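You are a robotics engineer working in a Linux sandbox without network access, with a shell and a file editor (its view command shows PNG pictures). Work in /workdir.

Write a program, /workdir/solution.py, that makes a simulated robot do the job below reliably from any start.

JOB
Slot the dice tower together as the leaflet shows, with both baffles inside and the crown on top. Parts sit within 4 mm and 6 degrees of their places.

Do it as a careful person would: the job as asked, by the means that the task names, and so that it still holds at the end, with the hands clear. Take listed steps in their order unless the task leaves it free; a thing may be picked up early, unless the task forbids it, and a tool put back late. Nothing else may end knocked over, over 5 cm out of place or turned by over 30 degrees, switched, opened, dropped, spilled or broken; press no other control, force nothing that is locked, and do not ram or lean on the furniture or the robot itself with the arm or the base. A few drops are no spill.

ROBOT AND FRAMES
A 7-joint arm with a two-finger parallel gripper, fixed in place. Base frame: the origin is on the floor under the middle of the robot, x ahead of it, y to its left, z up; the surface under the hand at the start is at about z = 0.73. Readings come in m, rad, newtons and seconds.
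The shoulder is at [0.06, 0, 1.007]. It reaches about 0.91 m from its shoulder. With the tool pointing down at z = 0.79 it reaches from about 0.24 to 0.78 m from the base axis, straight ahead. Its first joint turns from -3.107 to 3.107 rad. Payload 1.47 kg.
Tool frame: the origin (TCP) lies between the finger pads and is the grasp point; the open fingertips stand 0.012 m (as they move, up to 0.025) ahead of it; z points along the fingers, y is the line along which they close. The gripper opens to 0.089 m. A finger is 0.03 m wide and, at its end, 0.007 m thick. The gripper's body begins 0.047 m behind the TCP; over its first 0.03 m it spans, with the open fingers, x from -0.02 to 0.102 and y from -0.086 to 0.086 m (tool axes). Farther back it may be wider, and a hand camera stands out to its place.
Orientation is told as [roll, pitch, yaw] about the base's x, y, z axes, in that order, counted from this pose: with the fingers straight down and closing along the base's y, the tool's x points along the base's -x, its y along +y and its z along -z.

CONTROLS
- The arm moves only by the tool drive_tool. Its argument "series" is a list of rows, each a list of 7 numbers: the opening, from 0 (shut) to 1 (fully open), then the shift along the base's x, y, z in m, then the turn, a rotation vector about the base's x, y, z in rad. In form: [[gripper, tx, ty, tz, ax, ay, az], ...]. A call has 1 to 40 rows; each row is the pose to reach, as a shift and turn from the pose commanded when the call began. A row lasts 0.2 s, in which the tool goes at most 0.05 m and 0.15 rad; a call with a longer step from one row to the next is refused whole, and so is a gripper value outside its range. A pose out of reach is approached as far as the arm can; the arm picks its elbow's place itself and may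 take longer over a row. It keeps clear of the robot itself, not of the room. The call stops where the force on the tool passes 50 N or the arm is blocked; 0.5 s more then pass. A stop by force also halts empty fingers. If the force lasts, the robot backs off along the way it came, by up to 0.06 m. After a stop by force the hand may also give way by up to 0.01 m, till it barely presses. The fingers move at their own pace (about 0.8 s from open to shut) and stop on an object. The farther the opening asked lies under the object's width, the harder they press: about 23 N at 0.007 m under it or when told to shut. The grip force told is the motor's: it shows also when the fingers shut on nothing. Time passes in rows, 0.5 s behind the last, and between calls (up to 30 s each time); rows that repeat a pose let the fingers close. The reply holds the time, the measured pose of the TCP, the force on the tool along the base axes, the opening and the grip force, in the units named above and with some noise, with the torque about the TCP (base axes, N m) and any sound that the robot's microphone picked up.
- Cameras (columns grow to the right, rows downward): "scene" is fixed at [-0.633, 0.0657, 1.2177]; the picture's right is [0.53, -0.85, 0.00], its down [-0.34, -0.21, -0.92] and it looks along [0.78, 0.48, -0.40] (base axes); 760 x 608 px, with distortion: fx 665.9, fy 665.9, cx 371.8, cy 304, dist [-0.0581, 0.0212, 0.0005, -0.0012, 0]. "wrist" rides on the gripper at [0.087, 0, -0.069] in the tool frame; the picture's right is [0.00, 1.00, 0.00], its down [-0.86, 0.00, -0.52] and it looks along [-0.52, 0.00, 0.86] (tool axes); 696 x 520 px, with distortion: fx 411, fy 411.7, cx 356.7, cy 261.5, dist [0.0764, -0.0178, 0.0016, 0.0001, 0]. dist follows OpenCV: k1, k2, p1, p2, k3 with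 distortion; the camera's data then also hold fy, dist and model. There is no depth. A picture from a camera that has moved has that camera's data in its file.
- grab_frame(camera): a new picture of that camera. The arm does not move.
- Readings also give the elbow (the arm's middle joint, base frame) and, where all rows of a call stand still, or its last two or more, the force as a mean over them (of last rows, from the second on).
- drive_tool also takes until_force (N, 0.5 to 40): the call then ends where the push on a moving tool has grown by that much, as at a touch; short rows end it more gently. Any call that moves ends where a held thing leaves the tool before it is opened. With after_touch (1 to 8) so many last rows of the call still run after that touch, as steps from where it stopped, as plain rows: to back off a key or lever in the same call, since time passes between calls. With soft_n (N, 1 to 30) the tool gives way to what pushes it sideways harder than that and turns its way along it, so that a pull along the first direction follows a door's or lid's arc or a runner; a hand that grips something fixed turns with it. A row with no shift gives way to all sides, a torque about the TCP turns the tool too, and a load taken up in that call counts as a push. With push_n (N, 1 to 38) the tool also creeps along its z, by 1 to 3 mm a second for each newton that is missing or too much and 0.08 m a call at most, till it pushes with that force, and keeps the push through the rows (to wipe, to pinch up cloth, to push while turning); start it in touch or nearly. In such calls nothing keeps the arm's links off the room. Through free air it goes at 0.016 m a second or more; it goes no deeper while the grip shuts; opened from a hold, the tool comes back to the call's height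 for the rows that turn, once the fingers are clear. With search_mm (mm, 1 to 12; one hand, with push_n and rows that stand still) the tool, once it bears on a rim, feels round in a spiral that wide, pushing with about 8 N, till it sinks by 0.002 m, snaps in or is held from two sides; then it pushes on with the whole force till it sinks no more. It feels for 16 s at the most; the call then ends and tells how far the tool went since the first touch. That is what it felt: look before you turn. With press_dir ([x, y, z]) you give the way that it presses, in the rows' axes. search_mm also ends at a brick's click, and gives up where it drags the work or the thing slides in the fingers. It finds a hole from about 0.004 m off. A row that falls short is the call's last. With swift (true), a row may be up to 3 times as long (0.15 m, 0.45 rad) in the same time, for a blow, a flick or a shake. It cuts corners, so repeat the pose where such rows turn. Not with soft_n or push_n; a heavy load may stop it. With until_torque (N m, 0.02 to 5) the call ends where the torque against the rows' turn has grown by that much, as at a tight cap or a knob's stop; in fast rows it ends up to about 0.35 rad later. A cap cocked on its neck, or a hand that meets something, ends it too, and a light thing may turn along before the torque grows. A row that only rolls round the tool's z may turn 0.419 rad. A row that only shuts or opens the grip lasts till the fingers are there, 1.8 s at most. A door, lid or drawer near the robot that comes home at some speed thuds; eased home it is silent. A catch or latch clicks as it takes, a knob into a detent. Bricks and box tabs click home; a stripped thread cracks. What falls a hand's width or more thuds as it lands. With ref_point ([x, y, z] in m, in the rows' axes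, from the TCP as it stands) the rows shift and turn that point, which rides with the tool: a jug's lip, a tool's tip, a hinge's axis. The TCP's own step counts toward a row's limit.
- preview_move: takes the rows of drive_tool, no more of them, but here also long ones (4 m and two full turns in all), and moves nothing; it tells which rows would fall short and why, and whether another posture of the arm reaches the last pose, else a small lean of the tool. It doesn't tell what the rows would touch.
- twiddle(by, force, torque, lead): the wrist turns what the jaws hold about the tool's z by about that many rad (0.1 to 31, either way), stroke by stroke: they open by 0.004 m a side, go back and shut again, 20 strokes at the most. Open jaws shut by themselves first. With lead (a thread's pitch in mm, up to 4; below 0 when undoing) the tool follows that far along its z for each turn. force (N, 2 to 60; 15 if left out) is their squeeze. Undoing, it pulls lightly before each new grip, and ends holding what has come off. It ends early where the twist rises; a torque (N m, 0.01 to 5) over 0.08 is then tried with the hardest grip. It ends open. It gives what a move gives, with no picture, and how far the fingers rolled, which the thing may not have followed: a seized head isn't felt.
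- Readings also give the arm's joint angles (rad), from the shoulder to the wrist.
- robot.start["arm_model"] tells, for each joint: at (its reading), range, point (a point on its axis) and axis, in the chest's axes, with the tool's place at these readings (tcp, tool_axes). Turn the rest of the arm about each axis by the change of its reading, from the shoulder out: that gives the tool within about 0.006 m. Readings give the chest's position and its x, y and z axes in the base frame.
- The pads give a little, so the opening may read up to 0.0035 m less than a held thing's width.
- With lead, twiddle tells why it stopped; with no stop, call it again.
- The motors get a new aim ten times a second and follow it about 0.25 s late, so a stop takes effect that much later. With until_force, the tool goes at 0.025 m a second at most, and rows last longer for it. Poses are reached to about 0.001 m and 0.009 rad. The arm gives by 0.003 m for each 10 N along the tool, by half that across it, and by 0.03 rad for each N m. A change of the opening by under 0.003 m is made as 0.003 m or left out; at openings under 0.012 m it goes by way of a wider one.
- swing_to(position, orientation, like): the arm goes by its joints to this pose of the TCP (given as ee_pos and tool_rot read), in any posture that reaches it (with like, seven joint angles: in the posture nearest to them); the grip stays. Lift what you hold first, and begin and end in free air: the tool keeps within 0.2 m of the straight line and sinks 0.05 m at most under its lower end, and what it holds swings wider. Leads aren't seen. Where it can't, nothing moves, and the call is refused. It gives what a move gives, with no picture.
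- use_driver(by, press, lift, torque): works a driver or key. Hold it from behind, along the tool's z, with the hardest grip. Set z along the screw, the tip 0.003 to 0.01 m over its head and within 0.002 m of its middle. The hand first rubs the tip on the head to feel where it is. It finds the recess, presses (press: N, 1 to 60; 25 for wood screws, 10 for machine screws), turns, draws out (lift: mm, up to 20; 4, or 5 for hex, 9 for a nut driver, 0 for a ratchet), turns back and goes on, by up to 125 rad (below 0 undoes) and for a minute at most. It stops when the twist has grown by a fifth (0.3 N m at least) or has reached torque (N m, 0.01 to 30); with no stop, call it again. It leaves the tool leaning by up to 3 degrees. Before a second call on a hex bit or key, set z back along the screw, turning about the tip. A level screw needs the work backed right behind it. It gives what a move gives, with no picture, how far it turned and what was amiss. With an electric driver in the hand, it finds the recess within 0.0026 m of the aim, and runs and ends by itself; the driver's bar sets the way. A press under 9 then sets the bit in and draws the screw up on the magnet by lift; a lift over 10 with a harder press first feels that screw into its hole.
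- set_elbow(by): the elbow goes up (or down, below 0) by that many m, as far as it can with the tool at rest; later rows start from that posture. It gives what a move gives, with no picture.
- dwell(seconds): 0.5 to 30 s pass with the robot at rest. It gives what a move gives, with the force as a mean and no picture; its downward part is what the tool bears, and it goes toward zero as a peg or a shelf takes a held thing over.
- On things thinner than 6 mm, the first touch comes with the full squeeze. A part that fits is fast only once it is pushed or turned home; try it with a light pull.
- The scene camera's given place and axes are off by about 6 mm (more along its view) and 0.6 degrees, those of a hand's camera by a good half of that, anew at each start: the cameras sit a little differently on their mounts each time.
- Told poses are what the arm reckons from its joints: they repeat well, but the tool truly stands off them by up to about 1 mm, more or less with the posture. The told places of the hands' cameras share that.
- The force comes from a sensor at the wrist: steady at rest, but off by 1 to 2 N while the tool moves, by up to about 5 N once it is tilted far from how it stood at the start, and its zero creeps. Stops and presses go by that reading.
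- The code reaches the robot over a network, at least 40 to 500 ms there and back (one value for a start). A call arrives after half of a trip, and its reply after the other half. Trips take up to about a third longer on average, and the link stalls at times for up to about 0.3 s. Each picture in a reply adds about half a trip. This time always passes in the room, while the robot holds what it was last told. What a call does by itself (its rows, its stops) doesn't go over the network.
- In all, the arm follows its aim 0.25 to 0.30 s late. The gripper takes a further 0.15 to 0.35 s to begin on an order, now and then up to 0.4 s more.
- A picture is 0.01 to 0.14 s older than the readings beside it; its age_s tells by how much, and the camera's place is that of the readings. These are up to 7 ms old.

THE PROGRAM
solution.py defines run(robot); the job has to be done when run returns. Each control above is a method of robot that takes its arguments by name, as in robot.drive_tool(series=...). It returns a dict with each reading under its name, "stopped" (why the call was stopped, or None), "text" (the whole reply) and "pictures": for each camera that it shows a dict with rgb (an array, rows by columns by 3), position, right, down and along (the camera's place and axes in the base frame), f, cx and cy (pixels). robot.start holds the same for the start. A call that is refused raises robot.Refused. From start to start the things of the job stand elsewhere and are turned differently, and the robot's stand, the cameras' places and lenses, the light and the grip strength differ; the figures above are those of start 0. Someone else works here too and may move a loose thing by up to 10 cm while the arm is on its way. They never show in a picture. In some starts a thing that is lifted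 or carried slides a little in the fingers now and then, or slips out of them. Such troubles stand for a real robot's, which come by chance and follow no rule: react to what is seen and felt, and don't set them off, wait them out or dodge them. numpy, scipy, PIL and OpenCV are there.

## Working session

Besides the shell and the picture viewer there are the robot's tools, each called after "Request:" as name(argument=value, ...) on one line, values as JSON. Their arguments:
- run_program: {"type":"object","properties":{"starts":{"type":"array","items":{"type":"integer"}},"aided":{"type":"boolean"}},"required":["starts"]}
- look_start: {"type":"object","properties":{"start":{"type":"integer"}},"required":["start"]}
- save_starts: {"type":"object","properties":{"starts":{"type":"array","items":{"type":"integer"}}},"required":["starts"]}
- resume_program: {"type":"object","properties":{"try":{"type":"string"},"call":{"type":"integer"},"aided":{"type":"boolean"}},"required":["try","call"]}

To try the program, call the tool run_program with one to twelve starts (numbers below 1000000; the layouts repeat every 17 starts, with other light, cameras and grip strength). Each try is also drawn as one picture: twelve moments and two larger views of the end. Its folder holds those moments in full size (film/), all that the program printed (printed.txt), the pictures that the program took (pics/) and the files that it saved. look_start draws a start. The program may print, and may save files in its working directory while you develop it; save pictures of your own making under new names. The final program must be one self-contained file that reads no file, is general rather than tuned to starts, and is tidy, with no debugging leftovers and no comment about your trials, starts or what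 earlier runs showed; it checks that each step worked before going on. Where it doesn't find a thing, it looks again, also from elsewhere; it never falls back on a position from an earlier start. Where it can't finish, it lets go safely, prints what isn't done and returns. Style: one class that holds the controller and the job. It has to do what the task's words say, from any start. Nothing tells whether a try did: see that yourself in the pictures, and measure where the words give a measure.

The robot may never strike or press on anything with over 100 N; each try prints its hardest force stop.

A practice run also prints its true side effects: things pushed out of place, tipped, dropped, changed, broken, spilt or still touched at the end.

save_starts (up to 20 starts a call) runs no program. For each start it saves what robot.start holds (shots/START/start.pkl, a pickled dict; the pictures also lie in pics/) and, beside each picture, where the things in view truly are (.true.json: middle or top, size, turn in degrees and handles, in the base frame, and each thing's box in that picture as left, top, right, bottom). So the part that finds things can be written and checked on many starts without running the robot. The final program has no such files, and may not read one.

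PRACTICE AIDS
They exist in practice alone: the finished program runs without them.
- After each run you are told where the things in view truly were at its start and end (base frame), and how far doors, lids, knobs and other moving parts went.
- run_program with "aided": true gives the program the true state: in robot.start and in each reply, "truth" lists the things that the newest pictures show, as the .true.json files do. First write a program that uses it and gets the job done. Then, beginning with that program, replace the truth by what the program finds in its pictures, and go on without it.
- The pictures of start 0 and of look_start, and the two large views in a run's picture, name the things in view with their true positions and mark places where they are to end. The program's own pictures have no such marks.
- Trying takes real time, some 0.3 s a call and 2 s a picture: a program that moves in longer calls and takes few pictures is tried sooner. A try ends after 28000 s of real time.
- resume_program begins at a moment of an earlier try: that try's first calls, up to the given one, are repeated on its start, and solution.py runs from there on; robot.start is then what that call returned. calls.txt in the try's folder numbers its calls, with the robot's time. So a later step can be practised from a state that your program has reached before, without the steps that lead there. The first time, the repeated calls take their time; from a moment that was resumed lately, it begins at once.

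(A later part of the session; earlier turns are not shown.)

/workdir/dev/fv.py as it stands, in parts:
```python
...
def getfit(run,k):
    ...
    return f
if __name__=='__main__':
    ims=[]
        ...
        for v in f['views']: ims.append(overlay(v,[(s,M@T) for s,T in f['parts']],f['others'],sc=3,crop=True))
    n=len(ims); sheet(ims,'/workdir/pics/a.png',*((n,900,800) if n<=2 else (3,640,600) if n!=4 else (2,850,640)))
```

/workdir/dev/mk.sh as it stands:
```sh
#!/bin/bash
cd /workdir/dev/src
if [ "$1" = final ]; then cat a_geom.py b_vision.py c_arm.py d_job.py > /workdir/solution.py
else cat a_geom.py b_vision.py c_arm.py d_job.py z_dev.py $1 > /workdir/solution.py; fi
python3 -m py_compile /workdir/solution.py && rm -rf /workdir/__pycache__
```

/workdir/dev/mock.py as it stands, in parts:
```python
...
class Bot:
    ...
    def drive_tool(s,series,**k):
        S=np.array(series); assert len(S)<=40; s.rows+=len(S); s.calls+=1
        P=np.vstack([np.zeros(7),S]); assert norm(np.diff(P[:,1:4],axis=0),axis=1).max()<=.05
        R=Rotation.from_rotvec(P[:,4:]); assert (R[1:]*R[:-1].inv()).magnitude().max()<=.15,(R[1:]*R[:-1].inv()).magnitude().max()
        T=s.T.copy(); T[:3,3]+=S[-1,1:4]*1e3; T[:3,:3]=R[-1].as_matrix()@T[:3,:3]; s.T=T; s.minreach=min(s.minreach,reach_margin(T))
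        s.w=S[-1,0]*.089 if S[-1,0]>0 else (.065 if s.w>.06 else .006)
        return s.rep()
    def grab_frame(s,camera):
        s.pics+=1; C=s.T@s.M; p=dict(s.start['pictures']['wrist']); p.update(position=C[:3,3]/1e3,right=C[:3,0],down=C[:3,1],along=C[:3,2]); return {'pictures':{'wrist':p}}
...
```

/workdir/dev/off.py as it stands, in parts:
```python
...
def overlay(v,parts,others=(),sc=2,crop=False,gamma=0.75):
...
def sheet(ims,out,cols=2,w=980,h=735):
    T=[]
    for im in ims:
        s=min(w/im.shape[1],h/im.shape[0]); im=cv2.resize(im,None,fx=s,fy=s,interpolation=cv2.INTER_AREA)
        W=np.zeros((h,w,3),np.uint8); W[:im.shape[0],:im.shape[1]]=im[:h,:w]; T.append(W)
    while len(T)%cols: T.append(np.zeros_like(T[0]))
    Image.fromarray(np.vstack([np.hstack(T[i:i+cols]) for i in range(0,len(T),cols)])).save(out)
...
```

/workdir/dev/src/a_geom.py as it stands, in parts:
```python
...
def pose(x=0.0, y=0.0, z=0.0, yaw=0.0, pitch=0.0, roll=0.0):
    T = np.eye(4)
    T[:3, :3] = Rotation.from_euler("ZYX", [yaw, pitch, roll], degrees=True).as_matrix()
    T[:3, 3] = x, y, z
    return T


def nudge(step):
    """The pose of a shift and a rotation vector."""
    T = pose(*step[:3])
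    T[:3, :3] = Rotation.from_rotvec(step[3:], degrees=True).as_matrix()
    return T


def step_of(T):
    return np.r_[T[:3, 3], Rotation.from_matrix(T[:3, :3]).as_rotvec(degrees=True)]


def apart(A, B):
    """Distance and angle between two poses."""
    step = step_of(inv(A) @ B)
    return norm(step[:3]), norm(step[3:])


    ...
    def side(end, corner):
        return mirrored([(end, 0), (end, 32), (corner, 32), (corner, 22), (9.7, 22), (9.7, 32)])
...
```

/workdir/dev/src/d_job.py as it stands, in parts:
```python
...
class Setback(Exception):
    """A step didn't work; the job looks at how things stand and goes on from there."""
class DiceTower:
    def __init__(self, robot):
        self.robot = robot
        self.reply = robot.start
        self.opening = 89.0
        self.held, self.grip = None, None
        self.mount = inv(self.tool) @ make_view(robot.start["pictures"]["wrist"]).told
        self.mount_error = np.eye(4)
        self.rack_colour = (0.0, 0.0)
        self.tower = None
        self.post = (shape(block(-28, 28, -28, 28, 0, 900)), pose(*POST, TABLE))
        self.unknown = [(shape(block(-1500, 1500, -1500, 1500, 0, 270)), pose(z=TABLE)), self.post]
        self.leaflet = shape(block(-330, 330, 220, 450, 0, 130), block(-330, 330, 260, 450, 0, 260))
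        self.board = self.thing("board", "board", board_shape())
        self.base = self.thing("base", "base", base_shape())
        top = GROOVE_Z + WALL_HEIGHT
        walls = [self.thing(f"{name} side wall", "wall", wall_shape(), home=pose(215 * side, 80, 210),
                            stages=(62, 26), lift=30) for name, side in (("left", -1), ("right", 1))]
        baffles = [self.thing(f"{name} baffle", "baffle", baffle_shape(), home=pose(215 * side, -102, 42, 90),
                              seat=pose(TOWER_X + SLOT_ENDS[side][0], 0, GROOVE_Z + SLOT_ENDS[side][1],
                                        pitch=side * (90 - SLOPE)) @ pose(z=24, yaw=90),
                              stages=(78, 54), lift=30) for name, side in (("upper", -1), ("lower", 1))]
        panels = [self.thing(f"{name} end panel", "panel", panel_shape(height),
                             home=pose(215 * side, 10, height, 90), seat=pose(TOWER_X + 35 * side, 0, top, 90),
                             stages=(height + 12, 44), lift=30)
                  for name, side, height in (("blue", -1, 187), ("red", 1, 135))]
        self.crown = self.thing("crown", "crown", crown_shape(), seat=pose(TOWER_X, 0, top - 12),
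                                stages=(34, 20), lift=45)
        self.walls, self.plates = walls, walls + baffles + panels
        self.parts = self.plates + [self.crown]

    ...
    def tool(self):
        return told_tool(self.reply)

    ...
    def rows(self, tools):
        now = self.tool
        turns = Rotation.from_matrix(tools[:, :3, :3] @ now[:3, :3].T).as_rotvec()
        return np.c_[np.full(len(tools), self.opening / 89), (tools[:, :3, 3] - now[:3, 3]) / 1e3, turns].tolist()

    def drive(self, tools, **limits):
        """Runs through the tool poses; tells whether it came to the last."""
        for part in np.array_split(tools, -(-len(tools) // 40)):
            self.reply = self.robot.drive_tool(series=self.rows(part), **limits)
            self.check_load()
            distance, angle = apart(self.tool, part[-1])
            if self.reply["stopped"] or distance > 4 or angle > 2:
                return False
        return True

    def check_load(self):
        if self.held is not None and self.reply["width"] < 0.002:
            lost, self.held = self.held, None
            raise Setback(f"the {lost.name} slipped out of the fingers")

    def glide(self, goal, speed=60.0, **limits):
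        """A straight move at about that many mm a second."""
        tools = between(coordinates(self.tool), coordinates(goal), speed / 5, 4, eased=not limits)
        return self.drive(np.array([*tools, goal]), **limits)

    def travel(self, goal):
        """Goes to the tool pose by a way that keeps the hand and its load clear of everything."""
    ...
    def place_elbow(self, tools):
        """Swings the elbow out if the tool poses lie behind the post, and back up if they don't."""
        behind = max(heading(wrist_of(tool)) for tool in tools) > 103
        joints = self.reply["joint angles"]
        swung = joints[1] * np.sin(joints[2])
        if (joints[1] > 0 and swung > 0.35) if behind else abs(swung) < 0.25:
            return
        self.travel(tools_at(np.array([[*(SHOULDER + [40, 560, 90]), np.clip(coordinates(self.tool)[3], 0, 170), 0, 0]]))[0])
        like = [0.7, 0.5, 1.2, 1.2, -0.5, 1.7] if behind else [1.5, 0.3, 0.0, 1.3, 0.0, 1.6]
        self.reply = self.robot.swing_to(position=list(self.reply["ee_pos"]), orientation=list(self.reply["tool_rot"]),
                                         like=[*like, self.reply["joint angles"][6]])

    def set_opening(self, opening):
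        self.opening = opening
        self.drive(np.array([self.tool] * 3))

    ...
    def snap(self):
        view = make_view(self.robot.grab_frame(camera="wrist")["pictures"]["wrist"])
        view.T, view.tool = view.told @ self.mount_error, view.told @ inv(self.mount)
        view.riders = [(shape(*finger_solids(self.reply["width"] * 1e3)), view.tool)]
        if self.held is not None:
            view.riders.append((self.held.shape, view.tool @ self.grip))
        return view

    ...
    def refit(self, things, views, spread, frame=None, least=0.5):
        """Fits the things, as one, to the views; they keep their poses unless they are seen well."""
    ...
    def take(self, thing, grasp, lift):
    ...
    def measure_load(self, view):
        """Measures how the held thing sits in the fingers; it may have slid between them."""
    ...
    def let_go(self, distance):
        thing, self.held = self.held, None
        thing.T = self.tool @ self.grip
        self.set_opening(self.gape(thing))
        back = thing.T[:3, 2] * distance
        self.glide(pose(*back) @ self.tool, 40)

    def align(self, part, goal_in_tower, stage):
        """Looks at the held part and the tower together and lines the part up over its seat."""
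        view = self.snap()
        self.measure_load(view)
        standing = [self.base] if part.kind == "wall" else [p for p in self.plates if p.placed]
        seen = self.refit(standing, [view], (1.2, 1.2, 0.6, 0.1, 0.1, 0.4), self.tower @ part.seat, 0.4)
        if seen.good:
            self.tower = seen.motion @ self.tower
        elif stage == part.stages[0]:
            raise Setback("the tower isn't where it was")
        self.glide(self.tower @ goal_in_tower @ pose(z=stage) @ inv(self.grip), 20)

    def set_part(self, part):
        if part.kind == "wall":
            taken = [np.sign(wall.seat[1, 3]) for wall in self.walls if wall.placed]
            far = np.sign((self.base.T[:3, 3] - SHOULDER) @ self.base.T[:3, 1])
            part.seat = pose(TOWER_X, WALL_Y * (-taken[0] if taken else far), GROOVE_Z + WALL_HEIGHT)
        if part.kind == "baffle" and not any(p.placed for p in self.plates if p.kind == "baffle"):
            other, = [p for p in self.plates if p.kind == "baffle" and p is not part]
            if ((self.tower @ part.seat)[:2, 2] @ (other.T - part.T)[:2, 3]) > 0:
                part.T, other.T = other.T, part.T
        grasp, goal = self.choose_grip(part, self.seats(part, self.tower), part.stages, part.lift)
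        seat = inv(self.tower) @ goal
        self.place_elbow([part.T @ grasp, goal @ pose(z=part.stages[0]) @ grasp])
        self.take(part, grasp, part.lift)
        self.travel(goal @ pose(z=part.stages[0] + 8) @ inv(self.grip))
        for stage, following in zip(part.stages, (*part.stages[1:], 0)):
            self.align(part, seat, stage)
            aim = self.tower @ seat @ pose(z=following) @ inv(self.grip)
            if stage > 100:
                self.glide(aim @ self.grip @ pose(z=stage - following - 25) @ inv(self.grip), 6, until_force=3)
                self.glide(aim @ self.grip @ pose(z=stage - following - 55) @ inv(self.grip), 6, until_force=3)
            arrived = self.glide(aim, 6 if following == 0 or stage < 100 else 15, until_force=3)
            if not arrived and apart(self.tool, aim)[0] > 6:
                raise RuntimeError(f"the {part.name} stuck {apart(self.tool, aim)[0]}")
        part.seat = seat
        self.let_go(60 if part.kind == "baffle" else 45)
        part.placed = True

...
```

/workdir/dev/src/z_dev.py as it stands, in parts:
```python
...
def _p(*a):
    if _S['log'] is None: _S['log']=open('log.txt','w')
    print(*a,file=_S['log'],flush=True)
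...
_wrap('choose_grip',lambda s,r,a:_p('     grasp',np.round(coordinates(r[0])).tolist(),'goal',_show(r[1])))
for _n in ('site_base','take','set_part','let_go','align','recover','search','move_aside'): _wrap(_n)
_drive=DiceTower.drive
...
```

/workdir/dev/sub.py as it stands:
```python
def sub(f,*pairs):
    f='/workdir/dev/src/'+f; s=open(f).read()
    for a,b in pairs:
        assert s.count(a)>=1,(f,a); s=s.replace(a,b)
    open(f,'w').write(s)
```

```bash
cd /workdir; grep PROBE runs/009_start3/log.txt; head -24 runs/009_start3/log.txt | cut -c1-260
```

```text
PROBE 0 0 True tip [ 0.24 -0.42  4.7 ] F [-0.2  0.4  0.4] M [0.06 0.04 0.05]
PROBE 0.7 0 True tip [0.75 0.41 5.1 ] F [-0.4 -0.1  1.1] M [0.07 0.01 0.01]
PROBE 1.4 0 True tip [1.4  0.13 5.39] F [0.1 0.1 1. ] M [ 0.01 -0.04 -0.  ]
PROBE 2.1 0 True tip [ 2.08 -1.26  4.69] F [-0.7  0.4  0.4] M [-0.05 -0.16  0.01]
PROBE 2.8 0 True tip [2.83 0.25 4.99] F [-0.3 -0.4  1.2] M [ 0.05 -0.06  0.01]
PROBE 3.5 0 True tip [2.8  0.18 5.38] F [0.4 0.1 0.6] M [ 0.04 -0.07 -0.  ]
PROBE -0.7 0 False tip [-0.79 -0.26 -2.3 ] F [0.3 0.2 0.1] M [ 0.07 -0.06 -0.01]
PROBE 1.2 0.8 True tip [1.94 1.   5.1 ] F [ 0.6 -0.1  0.4] M [0.11 0.07 0.01]
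PROBE 1.2 1.6 False tip [ 1.38  0.61 -1.4 ] F [0.1 0.2 1.1] M [ 0.05 -0.01 -0.  ]
PROBE 1.2 2.4 False tip [ 0.94  2.11 -3.5 ] F [ 0.2  0.3 -0.5] M [0.06 0.   0.01]
PROBE 1.2 -0.8 True tip [ 0.98 -0.17  4.89] F [0.6 0.  0.9] M [0.04 0.08 0.02]
PROBE 1.2 -1.6 True tip [ 2.5  -1.44  5.59] F [0.  0.6 1. ] M [-0.11 -0.02  0.02]
PROBE 1.2 -2.4 True tip [ 1.38 -1.75  5.19] F [0.2 0.6 0.9] M [-0.04 -0.03  0.04]
PROBE 0 0 True tip [-0.2  -0.38  5.6 ] F [0.6 0.3 0.9] M [ 0.08 -0.02  0.02]
  #1 t187 5  [125.5 560.4 985.7] F[-0.2 -0.2 -1.1] w5.9 J[0.8 0.4 0.8 1.6 -0.3 1.3 1.9] sw65  
     arrived [-0.03, -0.4, -1.2, -0.0, 0.0, -0.11]
  #2 t188 3  [124.6 559.9 986.3] F[-0.2 -0.3 -0.9] w5.9 J[0.8 0.4 0.8 1.6 -0.3 1.3 1.9] sw65  
  #3 t190 5  [125.8 559.3 984.7] F[-0.2 -0.2 -0.9] w5.9 J[0.8 0.4 0.8 1.6 -0.3 1.3 1.9] sw64  
  #4 t193 6  [125.3 560.3 981.9] F[-0.2 -0.2 -0.7] w5.9 J[0.8 0.4 0.8 1.6 -0.3 1.3 1.9] sw65  
  #5 t195 9 3 [125.5 560.4 974.8] F[-0.3 -0.3 -0.4] w5.9 J[0.8 0.4 0.8 1.6 -0.3 1.3 1.9] sw66  
     arrived [0.02, -0.42, -0.3, -0.0, 0.06, -0.06]
PROBE 0 0 True tip [ 0.24 -0.42  4.7 ] F [-0.2  0.4  0.4] M [0.06 0.04 0.05]
  #6 t198 7  [125.6 560.4 984.6] F[-0.1 -0.2 -0.8] w5.9 J[0.8 0.4 0.8 1.6 -0.3 1.3 1.9] sw65  
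  #7 t200 4  [125.9 559.4 986.1] F[-0.2 0.0 -0.7] w5.9 J[0.8 0.4 0.8 1.6 -0.3 1.3 1.9] sw64  
  #8 t202 5  [126.0 559.3 984.8] F[0.2 -0.2 -0.8] w5.9 J[0.8 0.4 0.8 1.6 -0.3 1.3 1.9] sw63  
  #9 t204 6  [126.5 560.8 982.5] F[0.0 -0.3 -0.8] w5.9 J[0.8 0.4 0.8 1.6 -0.3 1.3 1.9] sw64  
  #10 t207 10 3 [125.9 559.9 974.4] F[-0.4 0.2 -1.1] w5.9 J[0.8 0.4 0.8 1.6 -0.3 1.3 1.9] sw65  
     arrived [-0.17, -0.04, 0.1, -0.11, 0.06, -0.11]
PROBE 0.7 0 True tip [0.75 0.41 5.1 ] F [-0.4 -0.1  1.1] M [0.07 0.01 0.01]
  #11 t209 8  [126.0 559.1 985.0] F[-0.2 -0.2 -1.0] w5.9 J[0.8 0.4 0.8 1.6 -0.3 1.3 1.9] sw64  
  #12 t211 4  [126.4 560.4 985.8] F[-0.1 -0.1 -0.9] w5.9 J[0.8 0.4 0.8 1.6 -0.3 1.3 1.9] sw63  
  #13 t213 5  [127.2 559.1 985.2] F[-0.1 0.1 -1.0] w5.9 J[0.8 0.4 0.8 1.6 -0.3 1.3 1.9] sw63  
  #14 t216 7  [126.7 559.4 982.3] F[0.0 -0.1 -0.9] w5.9 J[0.8 0.4 0.8 1.6 -0.3 1.3 1.9] sw63  
  #15 t218 9 3 [126.6 560.0 974.1] F[0.1 -0.1 -1.0] w5.9 J[0.8 0.4 0.8 1.6 -0.3 1.3 1.9] sw64  
     arrived [-0.21, -0.3, 0.39, -0.11, 0.06, 0.4]
PROBE 1.4 0 True tip [1.4  0.13 5.39] F [0.1 0.1 1. ] M [ 0.01 -0.04 -0.  ]
  #16 t221 8  [126.6 559.9 984.7] F[0.1 -0.1 -1.1] w5.9 J[0.8 0.4 0.8 1.6 -0.3 1.3 1.9] sw63  
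  #17 t223 4  [128.0 559.9 986.3] F[0.2 -0.3 -1.1] w5.9 J[0.8 0.4 0.8 1.6 -0.3 1.3 1.9] sw63  
```

```bash
cd /workdir/dev; cat > x2.py <<'E'
def _main(self):
    self.opening=0
    self.glide(self.tool@pose(z=-60),30)
    R=self.robot.r; cmd=self.tool[:3,3].copy(); T0=self.tool; out=[]
    def go(d,rows=1,still=0,**k):
        nonlocal cmd
        ser=[[0,*(np.array(d)*(i+1)/rows/1e3),0,0,0] for i in range(rows)]; ser+=[ser[-1]]*still
        self.reply=R.drive_tool(series=ser,**k); cmd=cmd+d
        e=np.r_[self.tool[:3,3]-cmd,Rotation.from_matrix(self.tool[:3,:3]@T0[:3,:3].T).as_rotvec(degrees=True)]
        _p(d,rows,still,k,e.round(2).tolist())
    for d,n in (([0,0,0],4),([0,0,-.2],6),([0,0,-.5],6),([0,0,-1],6),([0,0,2],6),([0.3,0,0],5),([0,-.3,0],5),([0,0,5],4)):
        for _ in range(n): go(d)
    for _ in range(5): go([0,0,-2],4,4)
    for _ in range(5): go([0,0,-2],2,0,until_force=8)
    for _ in range(3): go([0,0,0],5)
    for _ in range(3):
        self.reply=R.dwell(seconds=1.0); _p('dwell',(self.tool[:3,3]-cmd).round(2))
    _p(self.reply['text'])
DiceTower.main=_main
_init=DiceTower.__init__
def _i(self,robot):
    robot.start=dict(robot.start); robot.start['pictures']=robot.r.grab_frame(camera='wrist')['pictures']; _init(self,robot)
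DiceTower.__init__=_i
E
./mk.sh /workdir/dev/x2.py
```

```text
(no output)
```

Request:
resume_program(try="008_start3", call=57)

```text
start 3: the program ran to its end; ended at 273 s after 60 calls; force stops 0; side effects: dt wall0 is still touched; picture: runs/010_start3/film.png
truly, at the start (base frame, m): dice tower base middle [0.063, 0.535, 0.772], turned 0.0 degrees; slotted side wall middle [-0.152, 0.562, 0.844], turned 0.0 degrees; slotted side wall middle [0.278, 0.558, 0.844], turned 0.0 degrees; yellow baffle middle [-0.153, 0.38, 0.76], turned 0.0 degrees; yellow baffle middle [0.277, 0.376, 0.76], turned 0.0 degrees; blue end panel middle [-0.152, 0.492, 0.832], turned 0.0 degrees; red end panel middle [0.278, 0.488, 0.806], turned 0.0 degrees; tower crown middle [0.048, 0.34, 0.755], turned 9.0 degrees; green felt board middle [0.063, 0.48, 0.742], turned 0.0 degrees; red mailer left inner wall middle [0.477, 0.402, 0.731], turned to 0.0 degrees (shut 90.0, open 0.0); red mailer left wall top middle [0.513, 0.402, 0.731], turned to 0.0 degrees (shut 90.0, open 0.0); blue card deck middle [0.458, 0.58, 0.739], turned 4.0 degrees; red mailer left outer wall middle [0.551, 0.402, 0.731], turned to -0.0 degrees (shut 90.0, open 0.0); red mailer left front ear middle [0.562, 0.311, 0.731], turned to -0.0 degrees (shut 90.0, open 0.0); red mailer left back ear middle [0.562, 0.494, 0.731], turned to 0.0 degrees (shut 90.0, open 0.0)
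truly, at the end (base frame, m): dice tower base middle [0.062, 0.536, 0.772], turned 165.0 degrees; slotted side wall middle [0.126, 0.559, 0.936], turned 166.0 degrees; slotted side wall middle [0.278, 0.558, 0.844], turned 0.0 degrees; yellow baffle middle [-0.153, 0.38, 0.76], turned 0.0 degrees; yellow baffle middle [0.277, 0.376, 0.76], turned 0.0 degrees; blue end panel middle [-0.152, 0.492, 0.832], turned 0.0 degrees; red end panel middle [0.278, 0.488, 0.806], turned 0.0 degrees; tower crown middle [0.048, 0.34, 0.755], turned 9.0 degrees; dice tower leaflet middle [0.142, 0.779, 0.863], turned -1.0 degrees; green felt board middle [0.063, 0.48, 0.742], turned 0.0 degrees
truly, parts that move: red mailer left inner wall turns from 90 (shut) to 0 (open) degrees: 0 at the start, 0 to 0 on the way, 0 at the end; red mailer left wall top turns from 90 (shut) to 0 (open) degrees: 0 at the start, 0 to 0 on the way, 0 at the end; red mailer left outer wall turns from 90 (shut) to 0 (open) degrees: -0 at the start, -0 to -0 on the way, -0 at the end; red mailer left front ear turns from 90 (shut) to 0 (open) degrees: -0 at the start, -0 to -0 on the way, -0 at the end; red mailer left back ear turns from 90 (shut) to 0 (open) degrees: 0 at the start, 0 to 0 on the way, 0 at the end
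cpu 0 calls 1 pics 0
```

```bash
cd /workdir; cat runs/010_start3/log.txt | cut -c1-200
```

```text
  #1 t189 17  [125.4 559.8 1040.8] F[-0.3 0.1 -0.8] w5.9 J[0.8 0.4 0.8 1.4 -0.3 1.4 1.9] sw58  
     arrived [-0.2, 0.32, -1.3, -0.0, 0.0, -0.11]
[0, 0, 0] 1 0 {} [0.1, -0.1, -0.1, 0.0, 0.0, 0.0]
[0, 0, 0] 1 0 {} [0.1, -0.1, -0.1, 0.0, 0.0, 0.0]
[0, 0, 0] 1 0 {} [0.1, -0.1, -0.1, 0.0, 0.0, 0.0]
[0, 0, 0] 1 0 {} [0.1, -0.1, -0.1, 0.0, 0.0, 0.0]
[0, 0, -0.2] 1 0 {} [0.1, -0.1, 0.1, 0.0, 0.0, 0.0]
[0, 0, -0.2] 1 0 {} [0.1, 0.0, 0.3, 0.0, 0.0, 0.0]
[0, 0, -0.2] 1 0 {} [0.1, -0.1, 0.3, 0.0, 0.0, 0.0]
[0, 0, -0.2] 1 0 {} [0.0, -0.2, 0.2, 0.0, 0.0, 0.0]
[0, 0, -0.2] 1 0 {} [0.0, -0.2, 0.2, 0.0, 0.0, 0.0]
[0, 0, -0.2] 1 0 {} [0.0, -0.2, 0.4, 0.0, 0.0, 0.0]
[0, 0, -0.5] 1 0 {} [-0.1, 0.0, 0.2, 0.0, 0.0, 0.0]
[0, 0, -0.5] 1 0 {} [0.0, 0.0, 0.2, 0.0, 0.0, 0.0]
[0, 0, -0.5] 1 0 {} [0.2, 0.1, -0.6, 0.0, 0.0, 0.0]
[0, 0, -0.5] 1 0 {} [0.1, 0.1, 0.0, 0.0, 0.0, 0.0]
[0, 0, -0.5] 1 0 {} [0.1, 0.1, 0.2, 0.0, 0.0, 0.0]
[0, 0, -0.5] 1 0 {} [0.2, -0.1, -0.6, 0.0, 0.0, 0.0]
[0, 0, -1] 1 0 {} [-0.1, 0.1, -0.8, 0.0, 0.0, 0.0]
[0, 0, -1] 1 0 {} [-0.1, 0.1, -0.3, 0.0, 0.0, 0.0]
[0, 0, -1] 1 0 {} [0.1, 0.1, -0.6, 0.0, 0.0, 0.0]
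[0, 0, -1] 1 0 {} [-0.1, 0.2, -0.9, 0.0, 0.0, 0.0]
[0, 0, -1] 1 0 {} [-0.1, 0.2, 0.1, 0.0, 0.0, 0.0]
[0, 0, -1] 1 0 {} [0.3, -0.1, -0.7, -0.06, 0.01, 0.0]
[0, 0, 2] 1 0 {} [0.1, 0.3, -0.4, 0.0, 0.0, 0.0]
[0, 0, 2] 1 0 {} [0.2, 0.2, -0.8, 0.0, 0.0, 0.0]
[0, 0, 2] 1 0 {} [0.1, 0.2, -0.1, 0.0, 0.0, 0.0]
[0, 0, 2] 1 0 {} [0.0, 0.2, -0.4, 0.0, 0.0, 0.0]
[0, 0, 2] 1 0 {} [0.3, 0.3, -0.7, 0.0, 0.0, 0.0]
[0, 0, 2] 1 0 {} [0.0, 0.3, -0.8, 0.0, 0.0, 0.0]
[0.3, 0, 0] 1 0 {} [-0.2, 0.4, -0.4, 0.0, 0.0, 0.0]
[0.3, 0, 0] 1 0 {} [-0.5, 0.4, -0.3, 0.0, 0.0, 0.0]
[0.3, 0, 0] 1 0 {} [-0.8, 0.4, -0.3, 0.0, 0.0, 0.0]
[0.3, 0, 0] 1 0 {} [0.7, -0.2, -0.5, 0.0, 0.0, 0.0]
[0.3, 0, 0] 1 0 {} [0.2, -0.1, -0.5, 0.0, 0.0, 0.0]
[0, -0.3, 0] 1 0 {} [0.2, 0.2, -0.5, 0.0, 0.0, 0.0]
[0, -0.3, 0] 1 0 {} [0.2, 0.5, -0.5, 0.0, 0.0, 0.0]
[0, -0.3, 0] 1 0 {} [0.2, 0.8, -0.5, 0.0, 0.0, 0.0]
[0, -0.3, 0] 1 0 {} [0.7, 0.2, -0.6, 0.0, 0.0, 0.0]
[0, -0.3, 0] 1 0 {} [0.5, 0.5, -0.6, 0.0, 0.0, 0.0]
[0, 0, 5] 1 0 {} [-0.2, 0.3, -0.2, -0.06, 0.01, 0.0]
[0, 0, 5] 1 0 {} [-0.2, 0.2, -0.2, 0.0, -0.0, 0.11]
[0, 0, 5] 1 0 {} [-0.1, 0.2, -0.3, 0.0, 0.0, 0.0]
[0, 0, 5] 1 0 {} [-0.2, 0.2, -1.0, -0.06, 0.01, 0.0]
[0, 0, -2] 4 4 {} [-0.2, 0.3, -0.3, 0.0, 0.0, 0.0]
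[0, 0, -2] 4 4 {} [-0.1, 0.3, 0.0, 0.0, 0.0, 0.0]
[0, 0, -2] 4 4 {} [-0.2, 0.7, -0.1, 0.0, 0.0, 0.0]
[0, 0, -2] 4 4 {} [-0.1, 0.5, -0.2, 0.0, 0.0, 0.0]
[0, 0, -2] 4 4 {} [-0.2, 0.4, -0.1, 0.0, 0.0, 0.0]
[0, 0, -2] 2 0 {'until_force': 8} [-0.4, 0.2, -0.9, 0.0, 0.0, 0.0]
[0, 0, -2] 2 0 {'until_force': 8} [-0.3, 0.5, 0.2, 0.0, 0.0, 0.0]
[0, 0, -2] 2 0 {'until_force': 8} [-0.2, 0.6, 0.6, 0.0, 0.0, 0.0]
[0, 0, -2] 2 0 {'until_force': 8} [-0.2, 0.5, 0.0, 0.0, 0.0, 0.0]
[0, 0, -2] 2 0 {'until_force': 8} [-0.3, 0.8, 0.1, 0.0, 0.0, 0.0]
[0, 0, 0] 5 0 {} [-0.3, 0.8, 0.0, 0.0, 0.0, 0.0]
[0, 0, 0] 5 0 {} [-0.3, 0.8, 0.0, 0.0, 0.0, 0.0]
[0, 0, 0] 5 0 {} [-0.3, 0.8, 0.0, 0.0, 0.0, 0.0]
dwell [-0.3  0.8  0. ]
dwell [-0.3  0.8  0. ]
dwell [-0.3  0.8  0. ]
clock: 272.7
ee_pos: [0.1266, 0.5591, 1.0426]
tool_rot: [0.002, -0.004, 2.897]
ft_force: [0.4, -0.4, -0.5]
mean force: [0.21, -0.2, -0.89]
wrist_torque: [0.07, 0.05, 0.0]
width: 0.0059
grasp_force: 20.3
joint angles: [0.813, 0.401, 0.822, 1.433, -0.288, 1.435, 1.88]
elbow: [0.1329, 0.1329, 1.263]
chest position: [0.0002, -0.0001, 1.0071]
chest axes: [[1.0, 0.0, 0.0], [0.0, 1.0, 0.0], [0.0, 0.0, 1.0]]
```

```bash
cd /workdir/dev; cat > /tmp/e.py <<'E'
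from sub import sub
s=open('/workdir/dev/src/d_job.py').read()
a=s.index("    def align(self"); b=s.index("    def set_part")
s=s[:a]+'''    def align(self, part):
        """Measures the held part and the tower in one picture."""
        view = self.snap()
        self.measure_load(view)
        standing = [self.base] if part.kind == "wall" else [p for p in self.plates if p.placed]
        seen = self.refit(standing, [view], (1.2, 1.2, 0.6, 0.1, 0.1, 0.4), self.tower @ part.seat, 0.4)
        if seen.good:
            self.tower = seen.motion @ self.tower
        return seen.good

    def insert(self, part):
        """Slides the held part home, stage by stage; where it catches, tries a little to the side."""
        def aim(stage, aside=(0, 0)):
            return self.tower @ part.seat @ pose(*aside, stage) @ inv(self.grip)

        for stage, following in zip(part.stages, (*part.stages[1:], 0)):
            for aside in ((0, 0), (0, 0), (1.2, 0), (-1.2, 0), (0, 1.2), (0, -1.2)):
                if not self.align(part) and stage == part.stages[0]:
                    raise Setback("the tower isn't where it was")
                self.glide(aim(stage, aside), 20)
                self.glide(aim(max(following, stage - 30), aside), 6, until_force=7)
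                if apart(self.tool, aim(max(following, stage - 30)))[0] < 3:
                    self.glide(aim(following), 15, until_force=7)
                if apart(self.tool, aim(following))[0] < 3:
                    break
                self.glide(aim(stage, aside), 20)
            else:
                raise Setback(f"the {part.name} doesn't go in")

'''+s[b:]
a=s.index("        seat = inv(self.tower) @ goal"); b=s.index("        self.let_go(60 if part.kind")
s=s[:a]+'''        part.seat = inv(self.tower) @ goal
        self.place_elbow([part.T @ grasp, goal @ pose(z=part.stages[0]) @ grasp])
        self.take(part, grasp, part.lift)
        self.travel(goal @ pose(z=part.stages[0] + 8) @ inv(self.grip))
        self.insert(part)
'''+s[b:]
open('/workdir/dev/src/d_job.py','w').write(s)
sub('d_job.py',
('''        now = self.tool
        turns''','''        now = self.commanded
        turns'''),
('''            self.check_load()
            distance, angle = apart(self.tool, part[-1])
            if self.reply["stopped"] or distance > 4 or angle > 2:
                return False
''','''            distance, angle = apart(self.tool, part[-1])
            arrived = not self.reply["stopped"] and distance < 4 and angle < 2
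            # The commanded pose is only known by reckoning, so it is kept drawn toward the measured one.
            self.commanded = self.tool @ nudge(step_of(inv(self.tool) @ part[-1]) * 0.6 * arrived)
            self.check_load()
            if not arrived:
                return False
'''),
('''        self.opening = 89.0
''','''        self.commanded, self.opening = self.tool, 89.0
'''),
('''like=[*like, self.reply["joint angles"][6]])
''','''like=[*like, self.reply["joint angles"][6]])
        self.commanded = self.tool
'''),
("self.drive(np.array([self.tool] * 3))","self.drive(np.array([self.commanded] * 3))"),
)
sub('z_dev.py',("'let_go','align',","'let_go','align','insert',"))
E
python3 -c "exec(open('/tmp/e.py').read())"; ./mk.sh
cat > lg.sh <<'E'
#!/bin/bash
# lg.sh RUN [from-pattern] [to-pattern]
f=$(ls -d /workdir/runs/$1* | head -1)/log.txt
grep -v "find crown\|find base" $f | sed 's/stopped in row \([0-9]*\): the force on the tool changed.*/TOUCH row \1/' | sed -n "/${2:-.}/,/${3:-zzzz}/p" | cut -c1-${W:-170}
E
chmod +x lg.sh
```

```text
(no output)
```

Request:
run_program(starts=[3], aided=true)

```text
start 3: the program ran to its end; ended at 406 s after 135 calls; force stops 0; side effects: none; picture: runs/011_start3/film.png
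truly, at the start (base frame, m): dice tower base middle [0.063, 0.535, 0.772], turned 0.0 degrees; slotted side wall middle [-0.152, 0.562, 0.844], turned 0.0 degrees; slotted side wall middle [0.278, 0.558, 0.844], turned 0.0 degrees; yellow baffle middle [-0.153, 0.38, 0.76], turned 0.0 degrees; yellow baffle middle [0.277, 0.376, 0.76], turned 0.0 degrees; blue end panel middle [-0.152, 0.492, 0.832], turned 0.0 degrees; red end panel middle [0.278, 0.488, 0.806], turned 0.0 degrees; tower crown middle [0.048, 0.34, 0.755], turned 9.0 degrees; green felt board middle [0.063, 0.48, 0.742], turned 0.0 degrees; red mailer left inner wall middle [0.477, 0.402, 0.731], turned to 0.0 degrees (shut 90.0, open 0.0); red mailer left wall top middle [0.513, 0.402, 0.731], turned to 0.0 degrees (shut 90.0, open 0.0); blue card deck middle [0.458, 0.58, 0.739], turned 4.0 degrees; red mailer left outer wall middle [0.551, 0.402, 0.731], turned to -0.0 degrees (shut 90.0, open 0.0); red mailer left front ear middle [0.562, 0.311, 0.731], turned to -0.0 degrees (shut 90.0, open 0.0); red mailer left back ear middle [0.562, 0.494, 0.731], turned to 0.0 degrees (shut 90.0, open 0.0)
truly, at the end (base frame, m): dice tower base middle [0.062, 0.535, 0.772], turned 166.0 degrees; slotted side wall middle [0.125, 0.561, 0.856], turned 166.0 degrees; slotted side wall middle [0.105, 0.484, 0.856], turned 166.0 degrees; yellow baffle middle [-0.153, 0.38, 0.76], turned 0.0 degrees; yellow baffle middle [0.127, 0.52, 0.887], turned 166.0 degrees; blue end panel middle [-0.152, 0.492, 0.832], turned 0.0 degrees; red end panel middle [0.278, 0.488, 0.806], turned 0.0 degrees; tower crown middle [0.048, 0.34, 0.755], turned 9.0 degrees; green felt board middle [0.063, 0.48, 0.742],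 turned 0.0 degrees; dice tower leaflet middle [0.142, 0.779, 0.863], turned -1.0 degrees; blue card deck middle [0.458, 0.58, 0.739], turned 4.0 degrees; red mailer left inner wall middle [0.477, 0.402, 0.731], turned to 0.0 degrees (shut 90.0, open 0.0); red mailer left back ear middle [0.562, 0.494, 0.731], turned to 0.0 degrees (shut 90.0, open 0.0); red mailer left outer wall middle [0.551, 0.402, 0.731], turned to -0.0 degrees (shut 90.0, open 0.0); red mailer left lid wing middle [0.571, 0.587, 0.731], turned to 0.0 degrees (shut 90.0, open 0.0)
truly, parts that move: red mailer left inner wall turns from 90 (shut) to 0 (open) degrees: 0 at the start, 0 to 0 on the way, 0 at the end; red mailer left wall top turns from 90 (shut) to 0 (open) degrees: 0 at the start, 0 to 0 on the way, 0 at the end; red mailer left outer wall turns from 90 (shut) to 0 (open) degrees: -0 at the start, -0 to -0 on the way, -0 at the end; red mailer left front ear turns from 90 (shut) to 0 (open) degrees: -0 at the start, -0 to -0 on the way, -0 at the end; red mailer left back ear turns from 90 (shut) to 0 (open) degrees: 0 at the start, 0 to 0 on the way, 0 at the end; red mailer left lid wing turns from 90 (shut) to 0 (open) degrees: 0 at the start, 0 to 0 on the way, 0 at the end
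k); e=step_of(inv(tools[-1])@self.tool)
  File "solution.py", line 632, in drive
    self.check_load()
    ~~~~~~~~~~~~~~~^^
  File "solution.py", line 640, in check_load
    raise Setback(f"the {lost.name} slipped out of the fingers")
<run_path>.Setback: the upper baffle slipped out of the fingers

cpu 34 calls 135 pics 36
```

```bash
cd /workdir; dev/lg.sh 011 "insert left" "Traceback" | grep -v "^  #.*F\[[-0-9. ]*\] w18" | tail -92
```

```text
    fit58 align base v[24] share 0.80 n 501 step [0.23 0.32 0.19 -0.0 0.01 -0.04]
  #87 t267 3  [105.7 484.3 989.9] F[0.4 -0.2 -0.9] w5.9 J[1.3 0.0 0.2 1.9 0.0 1.2 1.7] sw2  
  #88 t272 24 7 [105.8 484.0 963.3] F[0.2 -0.3 -0.7] w5.9 J[1.3 0.1 0.2 2.0 -0.0 1.1 1.7] sw3  
     arrived [-0.04, 0.59, 0.16, 0.23, -0.01, -0.11]
  #89 t274 2 7 [105.8 484.1 963.5] F[0.0 -0.6 -0.5] w5.9 J[1.3 0.1 0.2 2.0 -0.0 1.1 1.7] sw3  
     arrived [-0.06, 0.49, -0.04, 0.23, -0.01, -0.11]
> let_go cpu 32
> inspect_tower cpu 32
   truth [('slotted sid', 105, 484, 856, 166.0, 0), ('slotted sid', 125, 560, 856, 166.0, 0)]
    fit59 inspect_tower base v[25 26] share 0.81 n 975 step [-0.26 -0.31 0.13 -0.0 0.03 0.02]
    fit60 inspect_tower left sid v[25 26] share 0.75 n 598 step [1.08 1.09 0.32 -0.19 0.14 0.09]
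    fit61 inspect_tower right si v[25 26] share 0.78 n 626 step [0.98 0.72 0.34 -0.23 0.1 -0.06]
    fit62 measure_walls left sid+right si v[25 26] share 0.81 n 1233 step [0.39 0.14 0.49 -0.2 0.15 -0.02]
      board [61.7, 480.6, 738.6, -0.4, 0.1, 0.1]
      base [61.2, 536.1, 740.0, 165.8, -0.2, 0.0]
      left side wall [1.1, 1.1, 0.3, -0.2, 0.1, 0.1]
      right side wall [1.0, 0.7, 0.3, -0.2, 0.1, -0.1]
      crown [47.0, 340.8, 738.8, 9.1, 0.0, 0.4]
> set_part upper baffle cpu 32
> choose_grip upper baffle cpu 32
     grasp [0.0, 0.0, 3.0, 180.0, 0.0, -0.0] goal [142.3, 515.0, 900.1, -104.3, 0.2, -55.1]
> take upper baffle cpu 32
   truth [('red mailer ', 562, 311, 731, None, None)]
    fit63 take upper ba v[27] share 0.91 n 88 step [0.26 -0.37 0.08 0.01 -0.0 -0.04]
     arrived [0.12, -0.18, 0.07, 0.09, -0.05, -0.06]
  #101 t306 3  [276.8 377.0 783.4] F[1.0 -0.2 -0.3] w5.9 J[1.1 0.2 -0.0 2.4 0.0 0.5 2.6] sw0  
  #102 t309 10  [276.4 377.3 813.0] F[0.2 -0.2 -0.4] w5.9 J[1.1 0.1 -0.0 2.4 0.0 0.6 2.6] sw-0  
   truth [('slotted sid', 124, 559, 856, 166.0, 0), ('yellow baff', 277, 376, 771, 0.0, 1)]
    fit64 measure_load upper ba v[28] share 0.45 n 75 step [0.36 0.33 1.03 0.27 -0.12 -0.21]
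  #104 t317 30  [210.5 401.0 903.3] F[-1.1 -0.9 -1.0] w6.3 J[0.9 0.0 0.1 2.2 0.5 1.1 1.0] sw-1  
  #105 t324 29  [213.3 496.3 952.2] F[-1.9 -2.1 -0.9] w5.9 J[0.8 0.4 0.2 1.7 0.8 1.5 -0.7] sw14  
> insert upper baffle cpu 33
> align upper baffle cpu 33
   truth [('slotted sid', 106, 487, 856, 166.0, 2), ('yellow baff', 179, 508, 929, 167.0, 60)]
    fit65 measure_load upper ba v[29] share 0.40 n 73 step [3.88 0.22 1.0 0.05 -1.78 0.07]
    fit66 align left sid+right si v[29] share 0.58 n 636 step [0.29 0.7 -0.62 -0.03 0.07 -0.12]
  #107 t327 6  [207.4 497.9 946.6] F[-1.8 -2.0 -1.1] w5.9 J[0.8 0.4 0.2 1.7 0.8 1.5 -0.7] sw14  
  #108 t333 22 7 [188.2 502.2 932.5] F[-1.4 -2.3 -1.5] w5.9 J[0.8 0.4 0.2 1.8 0.8 1.4 -0.7] sw15  
     arrived [-0.24, 0.31, -0.21, -0.13, -0.23, -0.03]
  #109 t334 2 7 [188.3 502.2 932.5] F[-1.6 -2.1 -1.8] w5.9 J[0.8 0.4 0.2 1.8 0.8 1.4 -0.7] sw15  
     arrived [-0.22, 0.36, -0.29, -0.13, -0.14, 0.04]
> align upper baffle cpu 33
   truth [('slotted sid', 104, 484, 856, 166.0, 1), ('slotted sid', 125, 562, 856, 166.0, 2), ('yellow baff', 154, 514, 909, 167.0, 60)]
    fit67 measure_load upper ba v[30] share 0.29 n 73 step [3.6 -0.03 2.52 0.0 -1.02 -0.06]
    fit68 align left sid+right si v[30] share 0.32 n 607 step [-0.26 -0.35 0.14 0.03 0.02 0.11]
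  #111 t336 3  [187.2 502.3 932.4] F[-1.4 -2.4 -1.4] w5.9 J[0.8 0.4 0.2 1.8 0.8 1.4 -0.7] sw14  
  #112 t342 26 7 [164.1 508.0 916.0] F[-1.3 -2.7 -1.1] w5.9 J[0.8 0.4 0.2 1.8 0.8 1.3 -0.7] sw16  
     arrived [-0.64, -0.33, -0.45, 0.04, 0.09, -0.29]
  #113 t345 10 7 [158.8 510.7 912.7] F[-1.2 -2.2 -0.8] w5.9 J[0.8 0.4 0.2 1.8 0.9 1.3 -0.7] sw17 TOUCH row 6
     NOT ARRIVED [0.68, -0.86, -17.8, 0.16, 0.09, -0.29]
  #114 t349 16  [187.8 502.1 932.0] F[-1.9 -2.2 -0.6] w5.9 J[0.8 0.4 0.2 1.8 0.8 1.4 -0.7] sw17  
> align upper baffle cpu 34
   truth [('slotted sid', 106, 484, 856, 166.0, 0), ('yellow baff', 154, 511, 907, 165.0, 55)]
    fit69 measure_load upper ba v[31] share 0.38 n 73 step [1.46 0.17 0.89 0.21 -0.05 0.13]
    fit70 align left sid+right si v[31] share 0.61 n 594 step [-0.14 0.51 0.7 0.06 0.02 0.04]
  #116 t351 3  [189.2 501.3 932.8] F[-1.9 -2.3 -1.2] w5.9 J[0.8 0.4 0.2 1.8 0.8 1.4 -0.7] sw16  
     arrived [-0.98, 0.29, -0.66, -0.19, -0.15, 0.07]
  #117 t358 27 7 [164.8 508.7 915.6] F[-1.8 -2.2 -1.2] w5.9 J[0.8 0.4 0.2 1.8 0.8 1.3 -0.7] sw18  
     arrived [0.08, -0.2, 0.07, -0.19, -0.15, 0.07]
  #118 t360 9 7 [159.8 509.9 912.2] F[-1.4 -2.3 -0.4] w5.9 J[0.8 0.4 0.2 1.8 0.8 1.3 -0.7] sw17 TOUCH row 5
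     NOT ARRIVED [0.03, -0.27, -17.76, -0.19, 0.12, -0.01]
  #119 t364 16  [188.9 502.1 932.0] F[-2.0 -2.1 -0.6] w5.9 J[0.8 0.4 0.2 1.8 0.8 1.4 -0.7] sw17  
> align upper baffle cpu 34
   truth [('yellow baff', 155, 512, 908, 165.0, 55)]
    fit71 measure_load upper ba v[32] share 0.40 n 72 step [7.6 -0.02 3.23 0.13 0.28 -0.28]
    fit72 align left sid+right si v[32] share 0.69 n 596 step [0.19 0.14 -0.45 -0.1 0.13 0.05]
  #121 t366 3  [188.3 500.6 932.0] F[-2.3 -2.1 -0.9] w5.9 J[0.8 0.4 0.2 1.8 0.8 1.4 -0.7] sw17  
  #122 t373 27 7 [164.6 507.3 915.1] F[-1.4 -1.7 -0.9] w5.9 J[0.8 0.4 0.2 1.8 0.8 1.3 -0.7] sw19  
     arrived [0.13, 0.11, -0.22, 0.11, -0.15, 0.22]
  #123 t375 10 7 [160.1 509.5 912.0] F[-1.3 -2.5 -0.4] w5.9 J[0.8 0.4 0.2 1.8 0.8 1.3 -0.7] sw18 TOUCH row 6
     NOT ARRIVED [-0.04, -0.06, -18.42, 0.11, -0.15, 0.22]
  #124 t379 16  [187.9 500.3 931.6] F[-2.1 -1.9 -0.9] w5.9 J[0.8 0.4 0.2 1.8 0.8 1.4 -0.7] sw18  
> align upper baffle cpu 34
   truth [('slotted sid', 124, 560, 856, 166.0, 0), ('yellow baff', 154, 510, 907, 166.0, 56)]
    fit73 measure_load upper ba v[33] share 0.48 n 73 step [-1.64 0.19 -0.81 0.21 0.19 0.18]
    fit74 align left sid+right si v[33] share 0.57 n 617 step [0.01 -0.11 0.06 0.02 -0.06 0.0]
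  #126 t382 4  [188.2 505.0 931.6] F[-1.8 -2.0 -0.9] w5.9 J[0.8 0.4 0.2 1.8 0.8 1.4 -0.7] sw19  
  #127 t388 26 7 [164.6 511.2 914.8] F[-1.7 -2.0 -0.8] w5.9 J[0.8 0.4 0.2 1.8 0.8 1.3 -0.7] sw20  
     arrived [-0.19, 0.16, -0.0, 0.0, -0.11, -0.09]
  #128 t390 10 7 [160.6 512.7 912.1] F[-1.4 -2.2 -0.3] w5.9 J[0.8 0.4 0.3 1.8 0.8 1.3 -0.7] sw20 TOUCH row 5
     NOT ARRIVED [1.43, 0.11, -18.97, 0.0, -0.04, -0.18]
  #129 t394 16  [188.3 504.8 932.0] F[-1.9 -2.2 -1.3] w5.9 J[0.8 0.4 0.2 1.8 0.8 1.4 -0.7] sw20  
> align upper baffle cpu 34
   truth [('yellow baff', 154, 514, 908, 166.0, 56)]
    fit75 measure_load upper ba v[34] share 0.53 n 72 step [0.36 0.03 -1.14 0.07 -0.62 -0.0]
    fit76 align left sid+right si v[34] share 0.71 n 589 step [-0.05 -0.25 0.19 0.02 -0.1 0.01]
  #131 t397 3  [187.8 503.2 931.3] F[-2.3 -1.9 0.6] w5.9 J[0.8 0.4 0.2 1.8 0.8 1.4 -0.7] sw19  
  #132 t402 27 7 [171.6 508.3 919.8] F[-1.2 -2.6 2.1] w5.9 J[0.8 0.4 0.3 1.8 0.8 1.3 -0.7] sw20 TOUCH row 21
     NOT ARRIVED [0.42, -0.47, -9.98, 0.15, -0.02, 0.06]
  #133 t405 10  [187.9 502.2 929.9] F[-1.7 -2.0 -1.1] w0.0 J[0.8 0.4 0.2 1.8 0.8 1.4 -0.7] sw20 stopped in row 10: the held thing left the tool; the commanded pose is now
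!! SETBACK the upper baffle slipped out of the fingers
Traceback (most recent call last):
```

```bash
cd /workdir; cat > dev/fw.py <<'E'
# whole-picture overlays: fw.py RUN k+k k+k ...  (fits joined by + share a picture)
exec(open('/workdir/dev/fv.py').read().split("if __name__")[0])
ims=[]
for ks in sys.argv[2:]:
    F=[getfit(sys.argv[1],int(k)) for k in ks.split('+')]
    parts=[(s,f['motion']@T) for f in F for s,T in f['parts']]
    for v in F[0]['views']:
        im=overlay(v,parts,sc=2,gamma=0.6); cv2.putText(im,ks,(10,40),0,1.4,(255,255,0),3); ims.append(im)
n=len(ims); sheet(ims,'/workdir/pics/a.png',*((n,1000,747) if n<=2 else (2,900,672) if n<=4 else (3,660,493)))
E
python3 dev/fw.py 011 64 65+66 67+68 69+70
```

```text
(no output)
```

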